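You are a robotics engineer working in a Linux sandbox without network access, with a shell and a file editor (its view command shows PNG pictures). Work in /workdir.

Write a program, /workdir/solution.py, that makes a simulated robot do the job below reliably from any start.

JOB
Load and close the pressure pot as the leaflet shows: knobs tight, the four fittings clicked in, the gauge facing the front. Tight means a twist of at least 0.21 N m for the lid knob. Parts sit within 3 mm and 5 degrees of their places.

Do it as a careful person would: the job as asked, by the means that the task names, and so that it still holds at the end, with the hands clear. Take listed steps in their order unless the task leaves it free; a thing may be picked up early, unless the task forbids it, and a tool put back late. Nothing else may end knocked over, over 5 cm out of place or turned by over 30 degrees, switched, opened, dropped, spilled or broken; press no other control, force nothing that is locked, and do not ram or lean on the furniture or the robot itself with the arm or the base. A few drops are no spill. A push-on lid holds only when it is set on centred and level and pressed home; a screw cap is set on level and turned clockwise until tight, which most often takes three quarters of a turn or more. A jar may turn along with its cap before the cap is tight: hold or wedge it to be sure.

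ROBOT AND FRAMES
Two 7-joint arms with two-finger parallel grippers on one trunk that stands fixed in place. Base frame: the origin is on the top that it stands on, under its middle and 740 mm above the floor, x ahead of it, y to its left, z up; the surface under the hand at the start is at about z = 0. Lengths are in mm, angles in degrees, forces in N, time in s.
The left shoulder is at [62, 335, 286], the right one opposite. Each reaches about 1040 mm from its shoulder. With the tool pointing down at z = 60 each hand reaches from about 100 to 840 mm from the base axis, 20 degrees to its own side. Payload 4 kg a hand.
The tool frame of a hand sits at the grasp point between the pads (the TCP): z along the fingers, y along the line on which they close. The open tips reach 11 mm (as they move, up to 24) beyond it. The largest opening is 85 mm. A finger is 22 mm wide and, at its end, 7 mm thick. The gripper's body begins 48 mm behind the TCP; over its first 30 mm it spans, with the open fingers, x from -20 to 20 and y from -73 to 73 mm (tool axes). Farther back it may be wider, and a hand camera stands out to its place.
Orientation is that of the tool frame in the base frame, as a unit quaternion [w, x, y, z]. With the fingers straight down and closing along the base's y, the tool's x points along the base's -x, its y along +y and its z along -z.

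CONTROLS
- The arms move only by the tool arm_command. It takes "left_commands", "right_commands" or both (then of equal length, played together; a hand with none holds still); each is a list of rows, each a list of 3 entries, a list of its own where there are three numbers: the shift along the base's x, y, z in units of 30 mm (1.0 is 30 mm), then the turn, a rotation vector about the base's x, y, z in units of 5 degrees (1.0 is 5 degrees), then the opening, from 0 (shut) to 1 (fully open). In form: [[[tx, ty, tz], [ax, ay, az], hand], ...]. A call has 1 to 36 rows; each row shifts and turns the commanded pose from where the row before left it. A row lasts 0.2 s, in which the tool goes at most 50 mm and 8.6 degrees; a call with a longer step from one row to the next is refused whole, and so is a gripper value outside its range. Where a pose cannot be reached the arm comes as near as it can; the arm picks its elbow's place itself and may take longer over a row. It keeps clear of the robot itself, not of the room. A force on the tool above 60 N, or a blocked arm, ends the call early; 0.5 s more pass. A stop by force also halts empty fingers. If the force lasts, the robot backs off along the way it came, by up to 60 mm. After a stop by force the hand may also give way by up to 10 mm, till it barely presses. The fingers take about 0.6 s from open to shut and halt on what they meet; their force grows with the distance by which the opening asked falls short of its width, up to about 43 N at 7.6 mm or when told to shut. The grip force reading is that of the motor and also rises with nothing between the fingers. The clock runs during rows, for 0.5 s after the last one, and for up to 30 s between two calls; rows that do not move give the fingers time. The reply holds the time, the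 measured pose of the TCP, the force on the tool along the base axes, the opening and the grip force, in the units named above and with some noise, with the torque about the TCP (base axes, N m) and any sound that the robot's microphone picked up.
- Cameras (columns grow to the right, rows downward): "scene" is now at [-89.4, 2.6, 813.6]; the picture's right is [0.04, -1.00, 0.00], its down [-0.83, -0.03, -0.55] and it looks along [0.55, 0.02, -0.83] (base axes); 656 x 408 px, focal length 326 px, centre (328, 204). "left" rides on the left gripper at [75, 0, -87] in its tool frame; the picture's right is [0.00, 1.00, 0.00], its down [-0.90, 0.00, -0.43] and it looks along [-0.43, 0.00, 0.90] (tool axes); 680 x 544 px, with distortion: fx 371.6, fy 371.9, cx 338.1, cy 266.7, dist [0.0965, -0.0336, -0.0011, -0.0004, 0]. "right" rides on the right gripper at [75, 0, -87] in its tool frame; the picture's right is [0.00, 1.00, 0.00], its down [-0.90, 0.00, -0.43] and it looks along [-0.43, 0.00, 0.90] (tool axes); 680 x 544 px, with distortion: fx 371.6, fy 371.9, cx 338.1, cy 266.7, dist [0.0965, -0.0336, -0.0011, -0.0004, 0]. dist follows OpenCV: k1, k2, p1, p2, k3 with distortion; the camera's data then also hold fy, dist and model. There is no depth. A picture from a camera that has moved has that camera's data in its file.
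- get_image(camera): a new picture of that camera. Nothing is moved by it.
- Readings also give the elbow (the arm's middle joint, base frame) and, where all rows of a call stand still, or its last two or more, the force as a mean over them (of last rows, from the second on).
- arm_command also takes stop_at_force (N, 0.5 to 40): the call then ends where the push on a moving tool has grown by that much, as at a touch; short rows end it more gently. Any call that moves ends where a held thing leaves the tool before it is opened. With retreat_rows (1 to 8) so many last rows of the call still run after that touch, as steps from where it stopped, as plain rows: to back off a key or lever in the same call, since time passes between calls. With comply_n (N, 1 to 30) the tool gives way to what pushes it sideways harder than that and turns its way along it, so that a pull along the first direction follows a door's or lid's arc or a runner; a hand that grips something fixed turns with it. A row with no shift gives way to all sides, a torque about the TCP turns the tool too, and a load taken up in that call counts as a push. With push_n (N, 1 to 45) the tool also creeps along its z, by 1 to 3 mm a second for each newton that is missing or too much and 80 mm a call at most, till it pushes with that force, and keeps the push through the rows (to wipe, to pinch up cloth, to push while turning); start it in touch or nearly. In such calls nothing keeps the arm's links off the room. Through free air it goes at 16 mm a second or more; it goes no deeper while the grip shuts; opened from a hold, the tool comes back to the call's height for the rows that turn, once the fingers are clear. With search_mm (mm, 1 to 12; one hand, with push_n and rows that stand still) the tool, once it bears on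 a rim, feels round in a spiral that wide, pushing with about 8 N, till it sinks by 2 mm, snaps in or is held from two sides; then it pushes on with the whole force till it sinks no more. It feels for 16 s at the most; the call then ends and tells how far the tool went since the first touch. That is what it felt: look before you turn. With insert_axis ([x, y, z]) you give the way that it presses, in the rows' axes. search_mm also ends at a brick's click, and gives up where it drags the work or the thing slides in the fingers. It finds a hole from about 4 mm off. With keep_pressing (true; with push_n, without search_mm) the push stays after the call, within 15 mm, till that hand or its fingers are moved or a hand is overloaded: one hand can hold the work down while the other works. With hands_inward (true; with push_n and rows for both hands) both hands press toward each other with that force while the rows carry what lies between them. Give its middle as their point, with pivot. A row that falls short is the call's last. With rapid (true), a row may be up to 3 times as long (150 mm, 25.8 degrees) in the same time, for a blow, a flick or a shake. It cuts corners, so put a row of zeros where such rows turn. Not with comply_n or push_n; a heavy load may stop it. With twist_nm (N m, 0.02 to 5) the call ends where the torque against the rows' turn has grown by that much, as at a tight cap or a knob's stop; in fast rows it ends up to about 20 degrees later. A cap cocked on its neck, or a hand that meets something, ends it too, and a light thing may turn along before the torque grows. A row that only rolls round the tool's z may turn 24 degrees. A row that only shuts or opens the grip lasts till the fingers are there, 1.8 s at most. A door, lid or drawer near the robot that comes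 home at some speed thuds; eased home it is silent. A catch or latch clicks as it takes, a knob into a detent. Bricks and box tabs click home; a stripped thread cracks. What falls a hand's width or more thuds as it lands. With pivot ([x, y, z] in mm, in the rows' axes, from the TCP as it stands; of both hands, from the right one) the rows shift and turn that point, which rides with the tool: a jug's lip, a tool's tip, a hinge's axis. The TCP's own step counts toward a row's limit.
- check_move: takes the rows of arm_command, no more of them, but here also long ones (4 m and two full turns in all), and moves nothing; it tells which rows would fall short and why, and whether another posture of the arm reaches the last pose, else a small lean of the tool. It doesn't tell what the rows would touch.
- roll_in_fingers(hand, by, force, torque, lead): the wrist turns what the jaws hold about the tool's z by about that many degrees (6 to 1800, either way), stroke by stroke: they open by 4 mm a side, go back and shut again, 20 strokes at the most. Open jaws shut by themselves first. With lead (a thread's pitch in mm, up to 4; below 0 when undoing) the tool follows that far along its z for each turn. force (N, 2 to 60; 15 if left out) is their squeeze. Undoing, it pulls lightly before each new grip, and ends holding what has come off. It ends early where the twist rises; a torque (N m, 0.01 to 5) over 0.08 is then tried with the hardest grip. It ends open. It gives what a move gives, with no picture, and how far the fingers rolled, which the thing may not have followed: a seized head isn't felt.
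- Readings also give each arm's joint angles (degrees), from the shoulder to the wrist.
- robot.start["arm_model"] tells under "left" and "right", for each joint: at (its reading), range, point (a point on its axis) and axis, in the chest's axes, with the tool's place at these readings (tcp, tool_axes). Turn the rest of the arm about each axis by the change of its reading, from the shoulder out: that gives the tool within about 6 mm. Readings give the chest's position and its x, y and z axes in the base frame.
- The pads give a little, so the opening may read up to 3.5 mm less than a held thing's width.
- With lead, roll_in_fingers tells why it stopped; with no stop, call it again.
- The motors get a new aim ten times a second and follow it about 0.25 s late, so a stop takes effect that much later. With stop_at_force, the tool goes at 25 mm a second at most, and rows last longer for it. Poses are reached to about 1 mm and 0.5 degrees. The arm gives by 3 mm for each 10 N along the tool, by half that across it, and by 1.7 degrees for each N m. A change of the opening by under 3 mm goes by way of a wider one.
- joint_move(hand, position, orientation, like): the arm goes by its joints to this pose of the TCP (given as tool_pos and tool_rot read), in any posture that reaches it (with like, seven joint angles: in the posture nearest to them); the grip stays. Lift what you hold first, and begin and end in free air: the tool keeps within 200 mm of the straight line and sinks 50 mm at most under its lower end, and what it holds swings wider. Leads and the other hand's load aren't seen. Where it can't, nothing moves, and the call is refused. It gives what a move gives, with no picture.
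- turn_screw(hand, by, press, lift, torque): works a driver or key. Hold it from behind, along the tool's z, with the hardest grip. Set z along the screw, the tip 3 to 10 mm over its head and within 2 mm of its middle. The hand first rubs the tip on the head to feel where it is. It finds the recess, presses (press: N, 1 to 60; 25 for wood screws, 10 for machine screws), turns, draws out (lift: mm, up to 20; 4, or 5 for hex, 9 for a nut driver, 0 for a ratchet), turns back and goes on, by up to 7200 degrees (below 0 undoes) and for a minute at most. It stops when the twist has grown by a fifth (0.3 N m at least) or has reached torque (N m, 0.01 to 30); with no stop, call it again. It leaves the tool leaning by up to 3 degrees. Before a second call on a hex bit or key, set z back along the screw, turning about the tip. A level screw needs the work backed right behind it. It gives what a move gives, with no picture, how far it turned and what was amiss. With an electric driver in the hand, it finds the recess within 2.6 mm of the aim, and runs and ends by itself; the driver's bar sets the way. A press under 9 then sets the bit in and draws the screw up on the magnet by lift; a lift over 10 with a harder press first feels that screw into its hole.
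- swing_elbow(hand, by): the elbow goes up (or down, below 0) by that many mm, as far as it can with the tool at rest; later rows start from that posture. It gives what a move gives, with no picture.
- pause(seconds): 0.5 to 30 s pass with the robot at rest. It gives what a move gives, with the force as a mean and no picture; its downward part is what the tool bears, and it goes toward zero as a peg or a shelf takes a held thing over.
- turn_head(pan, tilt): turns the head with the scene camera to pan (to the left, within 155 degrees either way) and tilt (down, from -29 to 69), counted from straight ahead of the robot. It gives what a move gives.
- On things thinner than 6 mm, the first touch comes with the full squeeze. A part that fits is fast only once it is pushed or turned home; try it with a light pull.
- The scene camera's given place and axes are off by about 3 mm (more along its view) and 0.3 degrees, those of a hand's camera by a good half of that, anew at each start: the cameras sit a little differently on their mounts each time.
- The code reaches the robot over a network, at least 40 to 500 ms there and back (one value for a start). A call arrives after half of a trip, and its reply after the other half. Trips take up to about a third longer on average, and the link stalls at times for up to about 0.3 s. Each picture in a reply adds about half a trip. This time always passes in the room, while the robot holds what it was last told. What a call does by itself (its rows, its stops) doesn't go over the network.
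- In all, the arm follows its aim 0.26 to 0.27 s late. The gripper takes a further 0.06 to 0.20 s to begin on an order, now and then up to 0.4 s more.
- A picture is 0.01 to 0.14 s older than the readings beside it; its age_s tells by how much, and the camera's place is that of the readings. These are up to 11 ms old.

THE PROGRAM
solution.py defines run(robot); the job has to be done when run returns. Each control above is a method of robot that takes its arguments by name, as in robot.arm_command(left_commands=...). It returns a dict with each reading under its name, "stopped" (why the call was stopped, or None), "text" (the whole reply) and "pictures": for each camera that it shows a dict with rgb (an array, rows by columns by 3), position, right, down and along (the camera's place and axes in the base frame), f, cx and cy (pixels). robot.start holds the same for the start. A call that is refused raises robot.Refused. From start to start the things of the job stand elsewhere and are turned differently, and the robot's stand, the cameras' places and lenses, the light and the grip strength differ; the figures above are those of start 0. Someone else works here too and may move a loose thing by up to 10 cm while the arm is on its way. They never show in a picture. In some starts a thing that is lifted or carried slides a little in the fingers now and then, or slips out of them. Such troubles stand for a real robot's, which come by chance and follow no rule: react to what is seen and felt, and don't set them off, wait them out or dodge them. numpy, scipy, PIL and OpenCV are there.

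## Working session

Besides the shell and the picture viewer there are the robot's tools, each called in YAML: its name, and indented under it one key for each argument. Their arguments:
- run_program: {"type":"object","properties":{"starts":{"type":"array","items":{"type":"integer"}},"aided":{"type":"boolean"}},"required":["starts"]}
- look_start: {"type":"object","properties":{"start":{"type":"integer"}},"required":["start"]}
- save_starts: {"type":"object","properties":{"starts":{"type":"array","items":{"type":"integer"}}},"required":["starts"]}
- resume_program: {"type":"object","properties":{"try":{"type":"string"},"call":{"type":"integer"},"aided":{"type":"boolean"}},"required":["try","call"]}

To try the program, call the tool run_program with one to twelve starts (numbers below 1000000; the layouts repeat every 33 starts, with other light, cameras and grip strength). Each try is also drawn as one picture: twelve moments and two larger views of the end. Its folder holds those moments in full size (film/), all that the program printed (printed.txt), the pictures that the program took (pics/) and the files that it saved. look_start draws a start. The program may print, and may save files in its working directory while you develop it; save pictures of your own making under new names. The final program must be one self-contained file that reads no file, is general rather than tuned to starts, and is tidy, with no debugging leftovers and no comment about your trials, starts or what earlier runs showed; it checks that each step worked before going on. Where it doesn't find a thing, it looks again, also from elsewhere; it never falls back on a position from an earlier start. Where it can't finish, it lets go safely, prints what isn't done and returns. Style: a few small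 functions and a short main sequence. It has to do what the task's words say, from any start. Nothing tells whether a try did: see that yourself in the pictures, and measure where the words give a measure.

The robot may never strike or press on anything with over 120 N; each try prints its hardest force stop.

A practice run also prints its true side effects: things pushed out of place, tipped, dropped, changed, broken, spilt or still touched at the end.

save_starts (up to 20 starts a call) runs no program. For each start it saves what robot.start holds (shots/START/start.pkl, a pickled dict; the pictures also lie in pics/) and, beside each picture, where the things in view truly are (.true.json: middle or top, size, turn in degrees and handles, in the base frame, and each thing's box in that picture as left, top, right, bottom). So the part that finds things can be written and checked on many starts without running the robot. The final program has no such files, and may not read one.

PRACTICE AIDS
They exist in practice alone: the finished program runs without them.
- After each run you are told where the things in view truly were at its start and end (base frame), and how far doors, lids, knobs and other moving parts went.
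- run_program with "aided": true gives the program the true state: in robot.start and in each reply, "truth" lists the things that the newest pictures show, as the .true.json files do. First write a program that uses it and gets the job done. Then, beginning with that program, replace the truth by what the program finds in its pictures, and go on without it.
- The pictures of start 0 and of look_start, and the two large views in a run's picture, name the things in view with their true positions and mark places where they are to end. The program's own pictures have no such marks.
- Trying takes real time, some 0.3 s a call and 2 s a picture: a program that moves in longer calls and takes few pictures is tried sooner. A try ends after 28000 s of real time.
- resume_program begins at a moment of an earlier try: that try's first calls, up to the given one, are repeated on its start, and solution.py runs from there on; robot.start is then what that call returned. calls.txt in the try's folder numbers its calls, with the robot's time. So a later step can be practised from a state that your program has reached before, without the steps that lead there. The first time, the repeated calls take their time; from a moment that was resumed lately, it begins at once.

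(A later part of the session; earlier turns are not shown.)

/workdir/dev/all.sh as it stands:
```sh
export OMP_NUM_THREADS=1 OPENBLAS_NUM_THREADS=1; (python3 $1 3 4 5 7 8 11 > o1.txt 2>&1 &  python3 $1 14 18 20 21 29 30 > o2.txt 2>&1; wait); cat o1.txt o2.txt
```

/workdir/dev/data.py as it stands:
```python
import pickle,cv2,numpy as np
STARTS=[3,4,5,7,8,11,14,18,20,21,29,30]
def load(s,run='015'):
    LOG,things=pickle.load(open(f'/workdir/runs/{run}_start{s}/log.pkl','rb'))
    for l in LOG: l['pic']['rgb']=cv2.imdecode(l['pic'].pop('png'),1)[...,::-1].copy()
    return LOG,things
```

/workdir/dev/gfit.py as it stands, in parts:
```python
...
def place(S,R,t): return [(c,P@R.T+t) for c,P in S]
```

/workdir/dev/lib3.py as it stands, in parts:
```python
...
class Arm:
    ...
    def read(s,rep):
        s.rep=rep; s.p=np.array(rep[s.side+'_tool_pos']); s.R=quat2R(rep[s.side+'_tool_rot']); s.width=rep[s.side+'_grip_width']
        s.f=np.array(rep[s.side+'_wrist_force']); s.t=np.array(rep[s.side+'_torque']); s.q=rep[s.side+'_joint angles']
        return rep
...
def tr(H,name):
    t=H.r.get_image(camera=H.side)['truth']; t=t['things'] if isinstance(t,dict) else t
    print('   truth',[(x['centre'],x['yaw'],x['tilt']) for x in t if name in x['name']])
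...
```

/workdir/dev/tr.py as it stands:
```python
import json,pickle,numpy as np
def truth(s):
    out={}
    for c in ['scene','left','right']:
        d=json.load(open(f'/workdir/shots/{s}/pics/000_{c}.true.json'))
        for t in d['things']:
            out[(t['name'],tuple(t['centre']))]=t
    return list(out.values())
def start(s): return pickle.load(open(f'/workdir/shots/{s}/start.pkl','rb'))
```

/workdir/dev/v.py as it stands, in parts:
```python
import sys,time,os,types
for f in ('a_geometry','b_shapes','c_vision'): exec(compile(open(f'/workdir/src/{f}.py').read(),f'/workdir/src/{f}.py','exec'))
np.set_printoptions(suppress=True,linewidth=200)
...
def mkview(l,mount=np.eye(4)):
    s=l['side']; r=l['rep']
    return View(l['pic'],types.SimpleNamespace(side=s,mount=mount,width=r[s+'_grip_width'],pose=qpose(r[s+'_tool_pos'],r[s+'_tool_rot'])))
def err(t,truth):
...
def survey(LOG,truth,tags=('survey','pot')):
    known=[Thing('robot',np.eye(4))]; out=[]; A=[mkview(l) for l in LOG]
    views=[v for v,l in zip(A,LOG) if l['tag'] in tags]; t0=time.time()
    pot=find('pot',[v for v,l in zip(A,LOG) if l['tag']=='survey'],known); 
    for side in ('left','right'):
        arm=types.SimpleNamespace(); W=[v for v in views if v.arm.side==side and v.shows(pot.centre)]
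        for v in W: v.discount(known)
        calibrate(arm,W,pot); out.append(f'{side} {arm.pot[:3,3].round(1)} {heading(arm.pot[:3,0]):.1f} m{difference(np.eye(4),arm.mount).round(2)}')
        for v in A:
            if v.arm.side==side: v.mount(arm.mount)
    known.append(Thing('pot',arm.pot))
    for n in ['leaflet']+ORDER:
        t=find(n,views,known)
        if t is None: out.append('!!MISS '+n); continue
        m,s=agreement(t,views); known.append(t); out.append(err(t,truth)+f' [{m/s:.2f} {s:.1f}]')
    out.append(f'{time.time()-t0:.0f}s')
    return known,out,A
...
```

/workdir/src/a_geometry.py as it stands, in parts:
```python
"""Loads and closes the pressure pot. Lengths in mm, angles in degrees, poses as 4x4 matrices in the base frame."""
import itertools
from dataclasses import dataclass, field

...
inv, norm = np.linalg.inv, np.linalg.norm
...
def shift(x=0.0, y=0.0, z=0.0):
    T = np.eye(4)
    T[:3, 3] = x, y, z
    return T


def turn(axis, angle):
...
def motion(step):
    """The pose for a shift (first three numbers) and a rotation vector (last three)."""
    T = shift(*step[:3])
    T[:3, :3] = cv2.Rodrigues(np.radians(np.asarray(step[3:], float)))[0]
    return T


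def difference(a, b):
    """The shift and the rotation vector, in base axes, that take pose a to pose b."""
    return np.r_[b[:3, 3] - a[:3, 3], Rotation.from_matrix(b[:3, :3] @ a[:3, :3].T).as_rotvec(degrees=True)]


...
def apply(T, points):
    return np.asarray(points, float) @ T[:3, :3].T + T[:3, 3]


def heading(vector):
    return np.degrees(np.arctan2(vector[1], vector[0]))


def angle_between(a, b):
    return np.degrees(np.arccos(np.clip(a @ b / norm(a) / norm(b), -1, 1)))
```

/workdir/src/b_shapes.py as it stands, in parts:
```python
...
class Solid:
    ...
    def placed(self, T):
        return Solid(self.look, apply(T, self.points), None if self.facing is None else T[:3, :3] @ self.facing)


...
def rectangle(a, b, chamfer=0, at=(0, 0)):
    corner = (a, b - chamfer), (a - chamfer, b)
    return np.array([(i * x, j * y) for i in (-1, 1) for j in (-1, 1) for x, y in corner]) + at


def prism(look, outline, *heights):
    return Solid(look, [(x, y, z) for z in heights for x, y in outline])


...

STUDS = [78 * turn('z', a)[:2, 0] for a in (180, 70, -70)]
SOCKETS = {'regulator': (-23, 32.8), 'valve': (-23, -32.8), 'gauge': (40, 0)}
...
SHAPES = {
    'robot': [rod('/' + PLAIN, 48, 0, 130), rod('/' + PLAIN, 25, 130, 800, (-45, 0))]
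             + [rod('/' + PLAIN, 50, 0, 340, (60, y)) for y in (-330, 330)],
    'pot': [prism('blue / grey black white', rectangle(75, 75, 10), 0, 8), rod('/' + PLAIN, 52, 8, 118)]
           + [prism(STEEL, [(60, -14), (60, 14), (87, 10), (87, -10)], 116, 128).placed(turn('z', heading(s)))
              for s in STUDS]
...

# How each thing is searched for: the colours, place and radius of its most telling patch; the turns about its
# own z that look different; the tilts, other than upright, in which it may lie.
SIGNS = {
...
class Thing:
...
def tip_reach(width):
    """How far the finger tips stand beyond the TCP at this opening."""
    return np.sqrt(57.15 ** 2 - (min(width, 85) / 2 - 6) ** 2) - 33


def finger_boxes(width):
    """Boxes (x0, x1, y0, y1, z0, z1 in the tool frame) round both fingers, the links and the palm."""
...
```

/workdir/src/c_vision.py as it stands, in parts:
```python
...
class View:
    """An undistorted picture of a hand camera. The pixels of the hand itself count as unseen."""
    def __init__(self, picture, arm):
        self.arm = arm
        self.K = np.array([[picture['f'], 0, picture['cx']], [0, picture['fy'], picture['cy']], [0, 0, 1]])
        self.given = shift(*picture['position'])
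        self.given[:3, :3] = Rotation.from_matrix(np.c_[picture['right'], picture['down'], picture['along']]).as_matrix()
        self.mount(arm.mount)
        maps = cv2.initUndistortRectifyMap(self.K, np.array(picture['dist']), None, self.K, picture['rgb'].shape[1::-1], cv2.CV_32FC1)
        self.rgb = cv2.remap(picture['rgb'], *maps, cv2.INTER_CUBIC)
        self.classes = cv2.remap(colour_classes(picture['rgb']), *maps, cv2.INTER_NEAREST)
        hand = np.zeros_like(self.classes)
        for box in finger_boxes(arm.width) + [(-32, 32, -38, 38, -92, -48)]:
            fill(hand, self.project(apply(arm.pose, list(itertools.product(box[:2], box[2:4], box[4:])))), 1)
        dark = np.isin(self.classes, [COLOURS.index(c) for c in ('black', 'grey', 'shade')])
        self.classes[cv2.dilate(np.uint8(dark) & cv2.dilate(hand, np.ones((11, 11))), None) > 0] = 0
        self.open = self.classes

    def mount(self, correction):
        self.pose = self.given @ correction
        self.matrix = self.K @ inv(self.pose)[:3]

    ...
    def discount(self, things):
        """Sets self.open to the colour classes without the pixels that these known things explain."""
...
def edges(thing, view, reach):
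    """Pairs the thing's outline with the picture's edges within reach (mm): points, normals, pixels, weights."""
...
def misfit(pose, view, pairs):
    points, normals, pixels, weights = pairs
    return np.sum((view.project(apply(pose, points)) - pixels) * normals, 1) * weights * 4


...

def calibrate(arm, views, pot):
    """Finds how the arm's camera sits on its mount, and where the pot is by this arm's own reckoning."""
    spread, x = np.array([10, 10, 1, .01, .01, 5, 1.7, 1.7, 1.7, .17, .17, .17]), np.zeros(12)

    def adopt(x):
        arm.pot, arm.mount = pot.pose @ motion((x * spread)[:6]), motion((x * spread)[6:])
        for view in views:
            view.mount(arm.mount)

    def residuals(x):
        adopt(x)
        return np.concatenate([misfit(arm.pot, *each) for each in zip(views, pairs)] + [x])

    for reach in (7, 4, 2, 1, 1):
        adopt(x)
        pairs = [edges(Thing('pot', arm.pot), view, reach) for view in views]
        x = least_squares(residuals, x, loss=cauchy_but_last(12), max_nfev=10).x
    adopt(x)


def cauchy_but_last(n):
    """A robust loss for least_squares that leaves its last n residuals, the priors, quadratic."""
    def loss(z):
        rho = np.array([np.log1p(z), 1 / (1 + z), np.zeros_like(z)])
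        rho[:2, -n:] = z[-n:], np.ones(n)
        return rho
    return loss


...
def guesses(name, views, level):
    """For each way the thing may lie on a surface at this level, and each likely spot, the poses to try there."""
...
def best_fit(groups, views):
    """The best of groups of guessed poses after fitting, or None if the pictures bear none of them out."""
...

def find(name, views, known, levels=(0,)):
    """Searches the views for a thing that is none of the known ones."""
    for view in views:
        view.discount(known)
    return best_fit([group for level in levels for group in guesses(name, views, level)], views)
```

```bash
cd /workdir; grep -h -B1 -A1 search runs/01[01]_start0/calls.txt | cut -c1-300 | head; cat > src/d_arm.py <<'E'
# ---------------------------------------------------------------- arms

DOWN = turn('y', 180)
UP = np.array([0, 0, 1.0])
CAMERA = np.array([75, 0, -87])
UPPER_ARM, FOREARM, HAND = 421, 314, 309.5
HAND_BOXES = [(-40, 40, -40, 40, -245, -92), (-59, 99, -22, 22, -142, -81), (27, 80, -50, 50, -168, -139),
              (-53, 53, -53, 53, -360, -245)]
TRAVEL_LEVEL = 290


class Failed(Exception):
    """A step did not work out."""


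class Arm:
    """One arm. Its poses are its readings less its own small offset, so that both arms agree on where the pot is."""

    def __init__(self, robot, side):
        self.robot, self.side, self.sign, self.reply = robot, side, 1 if side == 'left' else -1, robot.start
        self.shoulder = np.array([60, 330 * self.sign, 286])
        self.rest = shift(300, 480 * self.sign, 430) @ turn('z', 90 * self.sign) @ DOWN
        self.mount, self.offset, self.opening = np.eye(4), np.zeros(3), 85
        self.held, self.held_width, self.heard = None, 0, ''

    @property
    def pose(self):
        T = shift(*self.reply[self.side + '_tool_pos'] - self.offset)
        T[:3, :3] = Rotation.from_quat(np.roll(self.reply[self.side + '_tool_rot'], -1)).as_matrix()
        return T

    @property
    def width(self):
        return self.reply[self.side + '_grip_width']

    @property
    def twist(self):
        """The torque against a clockwise turn."""
        return self.reply[self.side + '_torque'][2]

    def frames(self, joints):
        """The frames of the upper arm, the forearm and the tool at these joint angles."""
        j1, j2, j3, j4, j5, j6, j7 = joints * np.array([self.sign, 1] * 3 + [self.sign])
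        upper = shift(*self.shoulder) @ turn('z', -j1) @ turn('y', j2)
        fore = upper @ shift(z=UPPER_ARM) @ turn('z', j3) @ turn('y', j4)
        return upper, fore, fore @ shift(z=FOREARM) @ turn('z', j5) @ turn('y', j6) @ shift(z=HAND) @ turn('z', j7 + 180)

    def posture(self, pose):
        """The joint angles for a tool pose, with the elbow up."""
        wrist = apply(pose, (0, 0, -HAND)) - self.shoulder
        j4 = np.arccos(np.clip((wrist @ wrist - UPPER_ARM ** 2 - FOREARM ** 2) / (2 * UPPER_ARM * FOREARM), -1, 1))
        j2 = angle_between(wrist, UP) - heading((UPPER_ARM + FOREARM * np.cos(j4), FOREARM * np.sin(j4)))
        R = (turn('z', heading(wrist)) @ turn('y', j2 + np.degrees(j4))).T @ pose @ turn('z', 180)
        side = 1 if R[0, 2] >= 0 else -1
        j5, j6, j7 = heading(side * R[:2, 2]), side * angle_between(R[:3, 2], UP), heading(side * R[2, :2] * [-1, 1])
        return np.array([-heading(wrist), j2, 0, np.degrees(j4), j5, j6, j7]) * ([self.sign, 1] * 3 + [self.sign])

    def strain(self, pose):
        """A cost that grows near the joints' limits and the wrist's singularity; infinite out of reach."""
        j1, j2, _, j4, j5, j6, j7 = self.posture(pose)
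        room = np.array([125 - abs(j1), j2 + 40, j4 - 15, 141 - j4, 105 - abs(j5), 112 - abs(j6), abs(j6), 160 - abs(j7)])
        return np.inf if room.min() < 0 else np.sum(np.maximum(1 - room / 30, 0) ** 2)

    def within_reach(self, pose):
        """The pose, drawn level toward the shoulder as far as need be."""
        x, y, z = apply(pose, (0, 0, -HAND)) - self.shoulder
        excess = max(0, 1 - np.sqrt(max(722 ** 2 - z ** 2, 0) / (x * x + y * y)))
        return shift(-x * excess, -y * excess) @ pose

    def lowest(self, pose):
        points = corners(finger_boxes(0) + finger_boxes(self.opening) + HAND_BOXES)
        return apply(pose, points if self.held is None else np.vstack([points, self.held.points]))[:, 2].min()

    def raised(self, pose, level=TRAVEL_LEVEL):
        return self.within_reach(shift(z=max(0, level - self.lowest(pose))) @ pose)

    def sweep(self, start, goal, count):
        """Tool poses along the way that the joints take from start to goal."""
        return [self.frames(joints)[2] for joints in np.linspace(self.posture(start), self.posture(goal), count + 1)[1:]]

    def call(self, control, **arguments):
        """Runs a control and tells whether it was stopped. Fails if what the hand held is gone."""
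        self.reply = control(**arguments)
        self.heard += ' '.join(line for line in self.reply['text'].splitlines() if line.startswith('heard'))
        if self.held and self.width < self.held_width / 3:
            name, self.held = self.held.name, None
            raise Failed(f'the {name} slipped out of the fingers')
        return bool(self.reply['stopped'])

    def command(self, steps, **options):
        rows = [[(step[:3] / 30).tolist(), (step[3:] / 5).tolist(), self.opening / 85] for step in np.array(steps, float)]
        return any(self.call(self.robot.arm_command, **{self.side + '_commands': rows[i:i + 36]}, **options)
                   for i in range(0, len(rows), 36))

    def grip(self, opening):
        if opening > 0:
            self.held = None
        self.opening = float(min(opening, 85))
        self.command([np.zeros(6)])

    def slide(self, goal, pace=40, **options):
        """Moves in a straight line, by pace mm a row, and tells whether it was stopped."""
        step = difference(self.pose, goal)
        count = int(max(norm(step[:3]) / pace, norm(step[3:]) / 8)) + 1
        return self.command([step / count] * count, **options)

    def move(self, goal, pace=40, **options):
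        if self.slide(goal, pace, **options) or norm(difference(self.pose, goal)[:3]) > 12:
            raise Failed(f'the {self.side} arm was held up')

    def creep(self, goal, force=8):
        """Moves exactly to the goal; fails at the first touch."""
        self.move(goal, 5, stop_at_force=force)
        self.move(goal)

    def fly(self, goal):
        """Moves by the joints, in pieces short enough for the way to be known."""
        pieces = int(norm(np.diff([pose[:3, 3] for pose in [self.pose] + self.sweep(self.pose, goal, 6)], axis=0), axis=1).sum() / 450) + 1
        for pose in self.sweep(self.pose, goal, pieces)[:-1] + [goal]:
            try:
                self.swing(pose)
            except self.robot.Refused:
                self.unwind()
                for between in self.sweep(self.pose, pose, 4)[:-1] + [pose]:
                    self.move(between)

    def swing(self, pose):
        quaternion = np.roll(Rotation.from_matrix(pose[:3, :3]).as_quat(), 1)
        if self.call(self.robot.joint_move, hand=self.side, position=(pose[:3, 3] + self.offset).tolist(),
                     orientation=quaternion.tolist(), like=self.posture(pose).tolist()):
            raise Failed(f'the {self.side} arm was held up')

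    def unwind(self):
        """Returns to the elbow-up posture if straight moves have led the arm out of it."""
        if np.abs(self.posture(self.pose) - self.reply[self.side + '_joint angles']).max() > 70:
            with contextlib.suppress(self.robot.Refused):
                self.swing(self.pose)

    def look(self):
        return View(self.robot.get_image(camera=self.side)['pictures'][self.side], self)


def viewpoint(target, distance, yaw, slant):
    """The tool pose whose camera sees the target clear of the fingers, at this slant from the vertical."""
    return (shift(*target) @ turn('z', yaw) @ turn('y', -slant) @ shift(z=distance)
            @ turn('y', 13) @ DOWN @ shift(*-CAMERA))


E
cat > src/e_plan.py <<'E'
# ---------------------------------------------------------------- planning

class Scene:
    """What is known of the table: the fixed things, the loose ones, and the parts that are in their places."""

    def __init__(self, robot):
        self.arms = [Arm(robot, 'left'), Arm(robot, 'right')]
        self.fixed, self.loose, self.placed = [Thing('robot', np.eye(4))], [], []
        self.wood = np.zeros((0, 3))

    def things(self, but=None):
        return [thing for thing in self.fixed + self.loose + self.placed if thing is not but]

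    def named(self, name):
        return next((thing for thing in self.things() if thing.name == name), None)

    def other(self, arm):
        return self.arms[arm is self.arms[0]]


class Obstacles:
    """Points on everything that an arm must keep clear of, with the other arm at rest."""

    def __init__(self, scene, arm, but=None):
        other = scene.other(arm)
        links = [prism('/', rectangle(r, r), *span).placed(frame) for frame, r, span in zip(
            other.frames(other.posture(other.rest)), (55, 55, 90), ((0, UPPER_ARM + 50), (0, FOREARM + 50), (-HAND, 20)))]
        clouds = [apply(thing.pose, SURFACES[thing.name]) for thing in scene.things(but)] + [scene.wood, surface(links, 15)]
        self.arm, self.count = arm, len(clouds)
        self.points, self.owners = np.vstack(clouds), np.repeat(np.arange(len(clouds)), [len(c) for c in clouds])

    def gaps(self, poses, width):
        """How near the hand and forearm come, over these tool poses, to each obstacle and (last) to the table."""
        least, hand = np.full(self.count + 1, 40.0), np.array(finger_boxes(width) + HAND_BOXES)
        for pose in poses:
            forearm = self.arm.frames(self.arm.posture(pose))[1], np.array([(-50, 50, -50, 50, 0, FOREARM)])
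            for frame, boxes in ((pose, hand), forearm):
                extent = apply(frame, corners(boxes))
                low, high = extent.min(0), extent.max(0)
                near = np.flatnonzero(self.points[:, 2] > low[2] - 40)
                near = near[((self.points[near] > low - 40) & (self.points[near] < high + 40)).all(1)]
                local = apply(inv(frame), self.points[near]).T[:, None]
                outside = np.maximum(boxes.T[::2, :, None] - local, local - boxes.T[1::2, :, None])
                np.minimum.at(least, self.owners[near], outside.max(0).min(0))
                least[-1] = min(least[-1], low[2])
            if least.min() < -1:
                break
        return least

    def risk(self, way, width):
        """A cost for moving in straight lines through these poses and on up to the travelling level."""
        strain = max(self.arm.strain(pose) for pose in way)
        if strain == np.inf:
            return strain
        gaps = self.gaps(line(way + [self.arm.raised(way[-1])]), width)
        return np.inf if gaps.min() < -1 else strain + np.sum(6 / (gaps + 2) - 6 / 42)


def line(way):
    """Poses 25 mm apart at most along straight lines through poses of one orientation."""
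    return way[:1] + [shift(*(b[:3, 3] - a[:3, 3]) * share) @ a for a, b in zip(way, way[1:])
                      for share in np.linspace(0, 1, int(norm(b[:3, 3] - a[:3, 3]) / 25) + 2)[1:]]


ALL_ROUND, FLATS, LOBE_TIPS = range(0, 360, 15), range(30, 360, 60), range(0, 360, 60)
ANY_LEAN, STEEP, FLAT = (0, 15, 30, 45, 60), (0, 10), (45, 60)

# Ways to hold each part: the point between the pads, how far below it the tips may reach, the part's width there,
# the turns about the part's z, the leans about the closing line, and a cost.
GRIPS = {
    'bottle': [((0, 0, 108), 11, 32, ALL_ROUND, ANY_LEAN, 0)],
    'strainer': [((0, 0, 91), 6.5, 33, ALL_ROUND, ANY_LEAN, 0)],
    'seal': [((0, y, 6), 4, 10.5, ALL_ROUND, STEEP, 0) for y in (-58, 58)],
    'lid': [((0, 0, 33), 10, 26, ALL_ROUND, ANY_LEAN, 0)],
    'knob': [((0, 0, 16), 9, 31.5, FLATS, ANY_LEAN, 0), ((0, 0, 16), 11, 36, LOBE_TIPS, FLAT, 4)],
    'tube': [((0, 0, 149), 11, 16, ALL_ROUND, ANY_LEAN, 0), ((0, 0, 143), 7, 16, ALL_ROUND, FLAT, 1)],
    'regulator': [((0, 0, 42), 14, 25.6, ALL_ROUND, ANY_LEAN, 0), ((0, 0, 37), 9, 25.6, ALL_ROUND, FLAT, 1)],
    'valve': [((0, 0, 32), 13, 20, ALL_ROUND, ANY_LEAN, 0), ((0, 0, 25), 7, 20, ALL_ROUND, FLAT, 1)],
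    'gauge': [((0, 0, 50), 14, 22, (90, 270), ANY_LEAN, 0), ((0, 0, 46), 10, 43, (0, 180), ANY_LEAN, 1),
              ((0, 0, 46), 7, 43, (0, 180), FLAT, 2)],
}
# For each part: the height of its foot in its place, and how far it sinks from being free to there.
SEATS = {'bottle': (8, 124), 'strainer': (38.3, 83), 'seal': (128, 4), 'lid': (135, 26), 'knob': (147.7, 13),
         'tube': (45, 128), 'regulator': (145, 12), 'valve': (145, 12), 'gauge': (145, 12)}
KEYED, CLICKING = ('lid', 'gauge'), ('tube', 'regulator', 'valve', 'gauge')


@dataclass
class Plan:
    cost: float
    arm: Arm
    grip: np.ndarray
    width: float
    retreat: np.ndarray
    target: np.ndarray


def grip_pose(point, reach, width, lean):
    """The tool's pose in the part's frame."""
    depth = max((reach - 11 * abs(np.sin(np.radians(lean)))) / np.cos(np.radians(lean)), 0)
    return shift(*point) @ turn('y', lean) @ DOWN @ shift(z=depth - tip_reach(width))


def way_out(arm, pose, lift, direction=UP):
    """The pose, the pose lifted, and a pose well clear of the surroundings."""
    lifted = shift(z=lift) @ pose
    return [pose, lifted, arm.within_reach(shift(*direction * 55) @ lifted)]


def lift_for(thing):
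    """How far straight up the thing must go to be free of whatever it may stand in."""
    return max(15, SEATS[thing.name][1] + 8 if thing.tilt < 20 else 0)


def best_plan(scene, thing, target, liked=None):
    """The safest choice of arm and grip that serves both for picking the thing up and for putting it in its place."""
    best = None
    for arm in scene.arms:
        obstacles = Obstacles(scene, arm, thing)
        for point, reach, width, spins, leans, cost in GRIPS[thing.name]:
            for lean in sorted({*leans, *(-lean for lean in leans)}, key=abs):
                base = cost + (lean / 25) ** 2 + (arm is not liked) / 2
                if best and base > best.cost:
                    break
                grips = [turn('z', spin) @ grip_pose(point, reach, width, lean) for spin in spins]
                for pick, retreat, grip, goal in pairings(obstacles, thing, target, grips, width):
                    if base + pick < (best.cost if best else np.inf):
                        best = Plan(base + pick, arm, grip, width, retreat, goal @ inv(grip))
    if best is None:
        raise Failed(f'no way to take the {thing.name} to its place')
    return best


def pairings(obstacles, thing, target, grips, width):
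    """For each grip that can pick the thing up: the risk, the direction of retreat, the grip, the tool's goal."""
    arm, puts = obstacles.arm, {}

    def put_risk(k):
        if k not in puts:
            puts[k] = obstacles.risk(way_out(arm, shift(z=2) @ target @ grips[k], SEATS[thing.name][1] + 6), width + 8)
        return puts[k]

    for k, grip in enumerate(grips):
        pose = thing.pose @ grip
        for extra, lift, retreat in ((0, lift_for(thing), UP), (3, 15, -pose[:3, 2])):
            risk = obstacles.risk(way_out(arm, pose, lift, retreat), width + 11) if pose[2, 2] < -.4 else np.inf
            if risk < np.inf:
                put = k if thing.name in KEYED else min(range(0, len(grips), 1 + len(grips) // 20), key=put_risk)
                yield risk + extra + put_risk(put), retreat, grip, target @ grips[put]
            if risk < 5 or lift > 40:
                break


def travel(scene, arm, goal):
    """Takes the tool to the goal: directly if there is ample room, else over the top of everything."""
    other = scene.other(arm)
    if norm(difference(other.pose, other.rest)[:3]) > 20:
        cross(scene, other, other.rest)
    cross(scene, arm, goal)


def cross(scene, arm, goal):
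    direct = [arm.pose] + arm.sweep(arm.pose, goal, 20)
    if min(map(arm.lowest, direct)) > (TRAVEL_LEVEL if arm.held or not scene.loose else 190):
        if Obstacles(scene, arm).gaps(direct, 85).min() > 35:
            arm.unwind()
            return arm.fly(goal)
    for level in TRAVEL_LEVEL + np.array([0, 40, 80]):
        start, end = arm.raised(arm.pose, level), arm.raised(goal, level)
        if min(map(arm.lowest, arm.sweep(start, end, 10))) > TRAVEL_LEVEL - 10:
            break
    arm.move(start)
    arm.unwind()
    arm.fly(end)
    arm.move(goal)


E
python3 - <<'E'
p='/workdir/src/a_geometry.py'; s=open(p).read()
s=s.replace("import itertools\nfrom dataclasses import dataclass, field","import contextlib\nimport itertools\nfrom dataclasses import dataclass")
open(p,'w').write(s)
p='/workdir/src/b_shapes.py'; s=open(p).read()
s=s.replace('''STUDS = [78''','''def surface(solids, spacing):
    """Points all over the solids, about this far apart."""
    found = []
    for points in (solid.points for solid in solids if solid.facing is None):
        for a, b, c in points[ConvexHull(points).simplices]:
            n = int(max(norm(b - a), norm(c - a)) / spacing) + 1
            u, v = np.tril_indices(n + 1)
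            found.append(a + np.outer(n - u, b - a) / n + np.outer(v, c - a) / n)
    found = np.vstack(found)
    return found[np.unique(np.round(found / spacing) @ [1, 1e3, 1e6], return_index=True)[1]]


def corners(boxes):
    return np.reshape(boxes, (-1, 3, 2))[:, range(3), list(itertools.product((0, 1), repeat=3))].reshape(-1, 3)


STUDS = [78''')
s=s.replace('''
# How each thing is searched for''','''SURFACES = {name: surface(solids, {'robot': 15, 'leaflet': 10, 'pot': 5, 'lid': 5}.get(name, 3.5)) for name, solids in SHAPES.items()}
SURFACES['pot'] = SURFACES['pot'][norm(SURFACES['pot'][:, :2], axis=1) > 47]

# How each thing is searched for''')
open(p,'w').write(s)
p='/workdir/src/c_vision.py'; s=open(p).read()
s=s.replace("self.mount(arm.mount)\n        maps","self.adjust()\n        maps")
s=s.replace("""    def mount(self, correction):
        self.pose = self.given @ correction
""","""    def adjust(self):
        self.pose = shift(*-self.arm.offset) @ self.given @ self.arm.mount
""")
s=s.replace("apply(arm.pose, list(itertools.product(box[:2], box[2:4], box[4:])))","apply(arm.pose, corners(box))")
old=s[s.index("def calibrate("):s.index("def cauchy_but_last")]
new='''def calibrate(arm, views, pot):
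    """Finds how the arm's camera sits on its mount. Returns the pot's pose by this arm's own reckoning."""
    spread, x = np.array([10, 10, 1, .01, .01, 5, 1.7, 1.7, 1.7, .17, .17, .17]), np.zeros(12)

    def adopt(x):
        arm.mount = motion((x * spread)[6:])
        for view in views:
            view.adjust()
        return pot.pose @ motion((x * spread)[:6])

    def residuals(x):
        pose = adopt(x)
        return np.concatenate([misfit(pose, *each) for each in zip(views, pairs)] + [x])

    for reach in (7, 4, 2, 1, 1):
        pose = adopt(x)
        pairs = [edges(Thing('pot', pose), view, reach) for view in views]
        x = least_squares(residuals, x, loss=cauchy_but_last(12), max_nfev=10).x
    return adopt(x)


'''
s=s.replace(old,new)
s=s.replace('''def find(name, views, known, levels=(0,)):
    """Searches the views for a thing that is none of the known ones."""
    for view in views:
        view.discount(known)
    return best_fit([group for level in levels for group in guesses(name, views, level)], views)
''','''def find(name, views, known, level=0, hints=()):
    """Searches the views for a thing that is none of the known ones."""
    for view in views:
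        view.discount(known)
    return best_fit([*guesses(name, views, level), *([hint] for hint in hints)], views)
''')
open(p,'w').write(s)
p='/workdir/dev/v.py'; s=open(p).read()
s=s.replace("('a_geometry','b_shapes','c_vision')","('a_geometry','b_shapes','c_vision','d_arm','e_plan')")
s=s.replace("types.SimpleNamespace(side=s,mount=mount,","types.SimpleNamespace(side=s,mount=mount,offset=np.zeros(3),")
s=s.replace("""        arm=types.SimpleNamespace(); W=""","""        arm=types.SimpleNamespace(side=side,offset=np.zeros(3))
        for v in A:
            if v.arm.side==side: v.arm=arm
        W=""").replace("calibrate(arm,W,pot); out","arm.pot=calibrate(arm,W,pot); out").replace("v.mount(arm.mount)","v.adjust()")
open(p,'w').write(s)
E
cd dev; cat > p1.py <<'E'
from v import *
import tr
def scene_of(s):
    robot=types.SimpleNamespace(start=tr.start(s)); sc=Scene(robot)
    K,M=pickle.load(open(f'known{s}.pkl','rb'))
    for n,p in K[1:]: (sc.fixed if n=='pot' else sc.loose).append(Thing(n,p))
    return sc
def desc(pl,t):
    g=t.pose@pl.grip; e=pl.target@pl.grip
    return f'{t.name} {pl.arm.side[0]} c{pl.cost:.1f} w{pl.width:.0f} l{angle_between(-g[:3,2],UP):.0f}/{angle_between(-e[:3,2],UP):.0f}'+(' side' if pl.retreat[2]<.999 else '')
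if __name__=='__main__':
  for s in map(int,sys.argv[1:]):
    sc=scene_of(s); pot=sc.named('pot').pose; out=[]; t0=time.time()
    a=sc.arms[0]; j=a.posture(a.pose); assert norm(difference(a.frames(j)[2],a.pose))<1e-6
    for n,xy in [(n,(0,0)) for n in ('bottle','strainer','seal','lid')]+[('knob',s) for s in STUDS]+[('tube',(0,0))]+list(SOCKETS.items()):
        t=[x for x in sc.loose if x.name==n][0]
        if t.tilt>12 and n not in KEYED: t.pose=shift(*t.pose[:3,3])@turn('z',heading(t.pose[:3,2]))@turn('y',t.tilt)
        tg=pot@shift(*xy,SEATS[n][0])
        try: out.append(desc(best_plan(sc,t,tg),t))
        except Failed as e: out.append('!!'+n)
        sc.loose.remove(t); sc.placed.append(Thing(n,tg))
    print(s,' | '.join(out),f'{time.time()-t0:.0f}s',flush=True)
E
python3 -c "
import time; t=time.time()
from v import *; print(time.time()-t,{k:len(v) for k,v in SURFACES.items()})"; timeout 550 python3 p1.py 3
```

```text
2.3736162185668945 {'robot': 2235, 'pot': 4205, 'leaflet': 2718, 'block': 2106, 'rack': 2494, 'stand': 1267, 'bottle': 2384, 'strainer': 839, 'seal': 1080, 'lid': 1842, 'knob': 356, 'tube': 496, 'regulator': 456, 'valve': 332, 'gauge': 614}
3 bottle l c1.0 w32 l0/0 | strainer r c1.6 w33 l0/0 | seal r c1.8 w10 l0/0 | lid l c1.6 w26 l9/15 | knob l c1.5 w32 l0/0 | knob r c1.5 w32 l0/0 | knob l c3.5 w32 l30/30 | tube l c1.6 w16 l15/15 | regulator r c2.7 w26 l15/15 | valve r c5.0 w20 l30/30 | gauge l c8.1 w43 l36/45 80s
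```

```bash
cd /workdir/dev; export OMP_NUM_THREADS=1 OPENBLAS_NUM_THREADS=1; python3 -m cProfile -s tottime p1.py 3 | head -24
```

```text
3 bottle l c1.0 w32 l0/0 | strainer r c1.6 w33 l0/0 | seal r c1.8 w10 l0/0 | lid l c1.6 w26 l9/15 | knob l c1.5 w32 l0/0 | knob r c1.5 w32 l0/0 | knob l c3.5 w32 l30/30 | tube l c1.6 w16 l15/15 | regulator r c2.7 w26 l15/15 | valve r c5.0 w20 l30/30 | gauge l c8.1 w43 l36/45 68s
         6207085 function calls (6173892 primitive calls) in 69.259 seconds

   Ordered by: internal time

   ncalls  tottime  percall  cumtime  percall filename:lineno(function)
     2440   27.827    0.011   62.209    0.025 e_plan.py:32(gaps)
   172515   21.255    0.000   21.255    0.000 {method 'reduce' of 'numpy.ufunc' objects}
    86848    1.756    0.000    1.916    0.000 a_geometry.py:49(apply)
   170758    1.655    0.000    2.509    0.000 a_geometry.py:23(turn)
    24295    1.614    0.000    6.400    0.000 d_arm.py:48(posture)
    29252    1.183    0.000    1.647    0.000 b_shapes.py:67(corners)
   271452    0.992    0.000    1.360    0.000 _twodim_base_impl.py:176(eye)
    26876    0.925    0.000    1.711    0.000 _linalg.py:557(inv)
    26812    0.921    0.000    0.921    0.000 {method 'nonzero' of 'numpy.ndarray' objects}
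    13429    0.692    0.000    2.341    0.000 d_arm.py:41(frames)
    50479    0.635    0.000    2.301    0.000 a_geometry.py:57(angle_between)
   120640    0.612    0.000    1.166    0.000 _linalg.py:2623(norm)
   121478    0.550    0.000    0.550    0.000 a_geometry.py:53(heading)
    74774    0.504    0.000    0.504    0.000 _methods.py:98(_clip)
    26812    0.368    0.000    0.368    0.000 {method 'at' of 'numpy.ufunc' objects}
     2440    0.363    0.000    0.848    0.000 e_plan.py:59(line)
   100689    0.275    0.000    0.781    0.000 a_geometry.py:17(shift)
   271455    0.261    0.000    0.261    0.000 {built-in method numpy.zeros}
```

```bash
cd /workdir; python3 - <<'E'
p='/workdir/src/e_plan.py'; s=open(p).read()
old=s[s.index("        self.arm, self.count = arm"):s.index("def line(way)")]
new='''        self.arm, self.count = arm, len(clouds)
        self.owners = np.repeat(np.arange(len(clouds)), [len(cloud) for cloud in clouds])
        self.points = np.float32([*np.vstack(clouds).T, np.ones(len(self.owners))])

    def crowding(self, poses, width, limit=np.inf):
        """A cost that grows as the hand or forearm nears the table or any obstacle; infinite at a touch or the limit."""
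        gaps, hand = np.full(self.count + 1, 35, np.float32), np.float32(finger_boxes(width) + HAND_BOXES)
        for pose in poses:
            forearm = self.arm.frames(self.arm.posture(pose))[1], np.float32([(-50, 50, -50, 50, 0, FOREARM)])
            for frame, boxes in ((pose, hand), forearm):
                local, low, high = np.float32(inv(frame)[:3]) @ self.points, boxes.T[::2, :, None], boxes.T[1::2, :, None]
                near = np.flatnonzero(((local > low.min(1) - 35) & (local < high.max(1) + 35)).all(0))
                local = local.take(near, 1)[:, None]
                np.minimum.at(gaps, self.owners[near], np.maximum(low - local, local - high).max(0).min(0))
            gaps[-1] = min(gaps[-1], apply(pose, corners(hand))[:, 2].min())
            if gaps.min() < -1 or (cost := np.sum(6 / (gaps + 2) - 6 / 37)) >= limit:
                return np.inf
        return cost

    def risk(self, way, width, limit=np.inf):
        """The cost of moving in straight lines through these poses and on up to the travelling level."""
        strain = max(self.arm.strain(pose) for pose in way)
        if strain >= limit:
            return np.inf
        return strain + self.crowding(line(way + [self.arm.raised(way[-1])]), width, limit - strain)


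'''
s=s.replace(old,new)
old=s[s.index("def best_plan("):s.index("def travel(")]
new='''def best_plan(scene, thing, target, liked=None):
    """The safest choice of arm and grip that serves both for picking the thing up and for putting it in its place."""
    choices = [(cost + (lean / 25) ** 2 + (arm is not liked) / 2, obstacles, width,
                [turn('z', spin) @ grip_pose(point, reach, width, lean) for spin in spins])
               for arm in scene.arms for obstacles in [Obstacles(scene, arm, thing)]
               for point, reach, width, spins, leans, cost in GRIPS[thing.name] for lean in {*leans, *np.negative(leans)}]
    if thing.name in KEYED:
        choices = [(cost, obstacles, width, [grip]) for cost, obstacles, width, grips in choices for grip in grips]
    best = Plan(40)
    for cost, obstacles, width, grips in sorted(choices, key=lambda choice: choice[0]):
        arm, sink = obstacles.arm, SEATS[thing.name][1]
        picks = [(0, way_out(arm, thing.pose @ grip, lift_for(thing)), grip, UP) for grip in grips]
        picks += [(3, way_out(arm, way[0], 15, -way[0][:3, 2]), grip, -way[0][:3, 2]) for _, way, grip, _ in picks if lift_for(thing) < 40]
        pick_cost, pick = cheapest(obstacles, [pick for pick in picks if pick[1][0][2, 2] < -.4], width + 11, best.cost - cost)
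        if pick:
            puts = [(0, way_out(arm, shift(z=2) @ target @ grip, sink + 6), target @ grip) for grip in grips]
            put_cost, put = cheapest(obstacles, puts, width + 8, best.cost - cost - pick_cost)
            if put:
                best = Plan(cost + pick_cost + put_cost, arm, width, *pick[2:], put[2] @ inv(pick[2]))
    if best.arm is None:
        raise Failed(f'no way to take the {thing.name} to its place')
    return best


def cheapest(obstacles, options, width, limit):
    """Of options (a cost, a way, and more) the one with the least cost and risk, if that is under the limit."""
    best = None
    for option in options:
        if (cost := option[0] + obstacles.risk(option[1], width, limit - option[0] - .05)) < limit:
            limit, best = cost, option
    return limit, best


'''
s=s.replace(old,new)
s=s.replace('''    arm: Arm
    grip: np.ndarray
    width: float
    retreat: np.ndarray
    target: np.ndarray
''','''    arm: Arm = None
    width: float = None
    grip: np.ndarray = None
    retreat: np.ndarray = None
    target: np.ndarray = None
''')
s=s.replace("if Obstacles(scene, arm).gaps(direct, 85).min() > 35:","if Obstacles(scene, arm).crowding(direct, 85) < .01:")
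open(p,'w').write(s)
E
cd dev; bash all.sh p1.py
```

```text
3 bottle l c1.0 w32 l0/0 | strainer l c1.6 w33 l0/0 | seal r c1.8 w10 l0/0 | lid l c1.5 w26 l9/15 | knob l c1.4 w32 l0/0 | knob r c1.4 w32 l0/0 | knob l c3.3 w32 l30/30 | tube l c1.5 w16 l15/15 | regulator r c2.4 w26 l15/15 | valve r c4.7 w20 l30/30 | gauge l c7.9 w43 l36/45 15s
4 bottle l c0.9 w32 l0/0 | strainer l c3.7 w33 l30/30 | seal r c1.8 w10 l0/0 | lid l c0.7 w26 l6/0 | knob l c2.5 w32 l15/15 | knob l c2.6 w32 l15/15 | knob r c8.2 w32 l30/30 | tube l c1.2 w16 l0/0 | regulator r c1.5 w26 l0/0 | valve r c1.6 w20 l0/0 | gauge l c3.3 w22 l15/15 12s
5 bottle l c0.8 w32 l0/0 | strainer l c1.5 w33 l0/0 | seal r c1.9 w10 l10/10 | lid l c0.7 w26 l5/0 | knob r c5.0 w32 l30/30 | knob r c2.0 w32 l15/15 | knob r c1.9 w32 l15/15 | tube l c1.4 w16 l0/0 | regulator l c7.7 w26 l30/30 side | valve r c1.6 w20 l0/0 | gauge l c2.7 w22 l0/0 13s
7 bottle l c0.9 w32 l0/0 | strainer l c1.7 w33 l0/0 | seal l c1.8 w10 l0/0 | lid r c1.1 w26 l6/15 | knob l c1.6 w32 l0/0 | knob l c1.8 w32 l15/15 | knob r c9.2 w32 l30/30 side | tube r c1.5 w16 l15/15 | regulator l c1.3 w26 l0/0 | valve l c6.5 w20 l30/30 | gauge l c7.5 w43 l15/15 15s
8 bottle l c0.9 w32 l0/0 | strainer l c1.5 w33 l0/0 | seal r c1.8 w10 l0/0 | lid l c0.7 w26 l0/0 | knob r c1.4 w32 l0/0 | knob r c1.8 w32 l0/0 | knob l c2.7 w32 l0/0 | tube l c1.3 w16 l0/0 | regulator l c6.6 w26 l40/45 | valve l c1.7 w20 l0/0 | !!gauge 11s
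11 bottle l c0.9 w32 l0/0 | strainer l c1.5 w33 l0/0 | seal l c1.8 w10 l0/0 | lid r c1.1 w26 l19/15 | knob r c1.7 w32 l0/0 | knob l c2.0 w32 l15/15 | knob l c1.4 w32 l0/0 | tube r c1.5 w16 l15/15 | regulator l c3.4 w26 l30/30 | valve r c1.6 w20 l0/0 | gauge l c4.2 w22 l15/15 11s
14 bottle l c0.9 w32 l0/0 | strainer r c3.2 w33 l30/30 | seal r c1.8 w10 l0/0 | lid l c0.8 w26 l7/0 | knob r c1.4 w32 l0/0 | knob l c3.4 w32 l15/15 | knob l c1.9 w32 l0/0 | tube l c1.3 w16 l0/0 | regulator r c1.4 w26 l0/0 | valve r c7.7 w20 l45/45 | gauge l c3.3 w22 l15/15 13s
18 bottle l c1.5 w32 l0/0 | strainer l c1.7 w33 l0/0 | seal l c1.8 w10 l0/0 | lid r c0.7 w26 l6/0 | knob l c1.5 w32 l0/0 | knob r c3.8 w32 l30/30 | knob r c2.5 w32 l15/15 | tube r c1.5 w16 l15/15 | regulator l c3.5 w26 l30/30 | valve l c7.6 w20 l45/45 | gauge l c4.3 w22 l50/15 12s
20 bottle l c0.9 w32 l0/0 | strainer l c1.5 w33 l0/0 | seal r c1.8 w10 l0/0 | lid l c1.4 w26 l10/15 | knob l c1.4 w32 l0/0 | knob r c1.4 w32 l0/0 | knob r c7.9 w32 l30/30 side | tube l c1.4 w16 l0/0 | regulator l c1.3 w26 l0/0 | valve l c2.4 w20 l15/15 | gauge r c3.3 w22 l15/15 13s
21 bottle l c1.3 w32 l15/15 | strainer l c3.2 w33 l30/30 | seal l c1.8 w10 l0/0 | lid l c0.7 w26 l7/0 | knob r c1.4 w32 l0/0 | knob r c1.9 w32 l0/0 | knob l c4.3 w32 l30/30 | tube l c1.3 w16 l0/0 | regulator r c1.3 w26 l0/0 | valve l c2.0 w20 l15/15 | gauge l c3.8 w22 l15/15 14s
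29 bottle r c0.8 w32 l0/0 | strainer r c1.6 w33 l0/0 | seal l c1.8 w10 l0/0 | lid r c0.7 w26 l7/0 | knob l c1.8 w32 l0/0 | knob l c2.7 w32 l15/15 | knob l c1.4 w32 l0/0 | tube r c1.5 w16 l15/15 | regulator r c1.3 w26 l0/0 | valve r c2.1 w20 l0/0 | gauge r c3.1 w22 l15/15 13s
30 bottle l c0.9 w32 l0/0 | strainer l c1.5 w33 l0/0 | seal l c1.8 w10 l0/0 | lid r c1.3 w26 l7/15 | knob r c1.4 w32 l0/0 | knob l c2.0 w32 l15/15 | knob r c4.8 w32 l30/30 | tube r c1.5 w16 l15/15 | regulator l c3.4 w26 l30/30 | valve l c2.4 w20 l15/15 | !!gauge 13s
```

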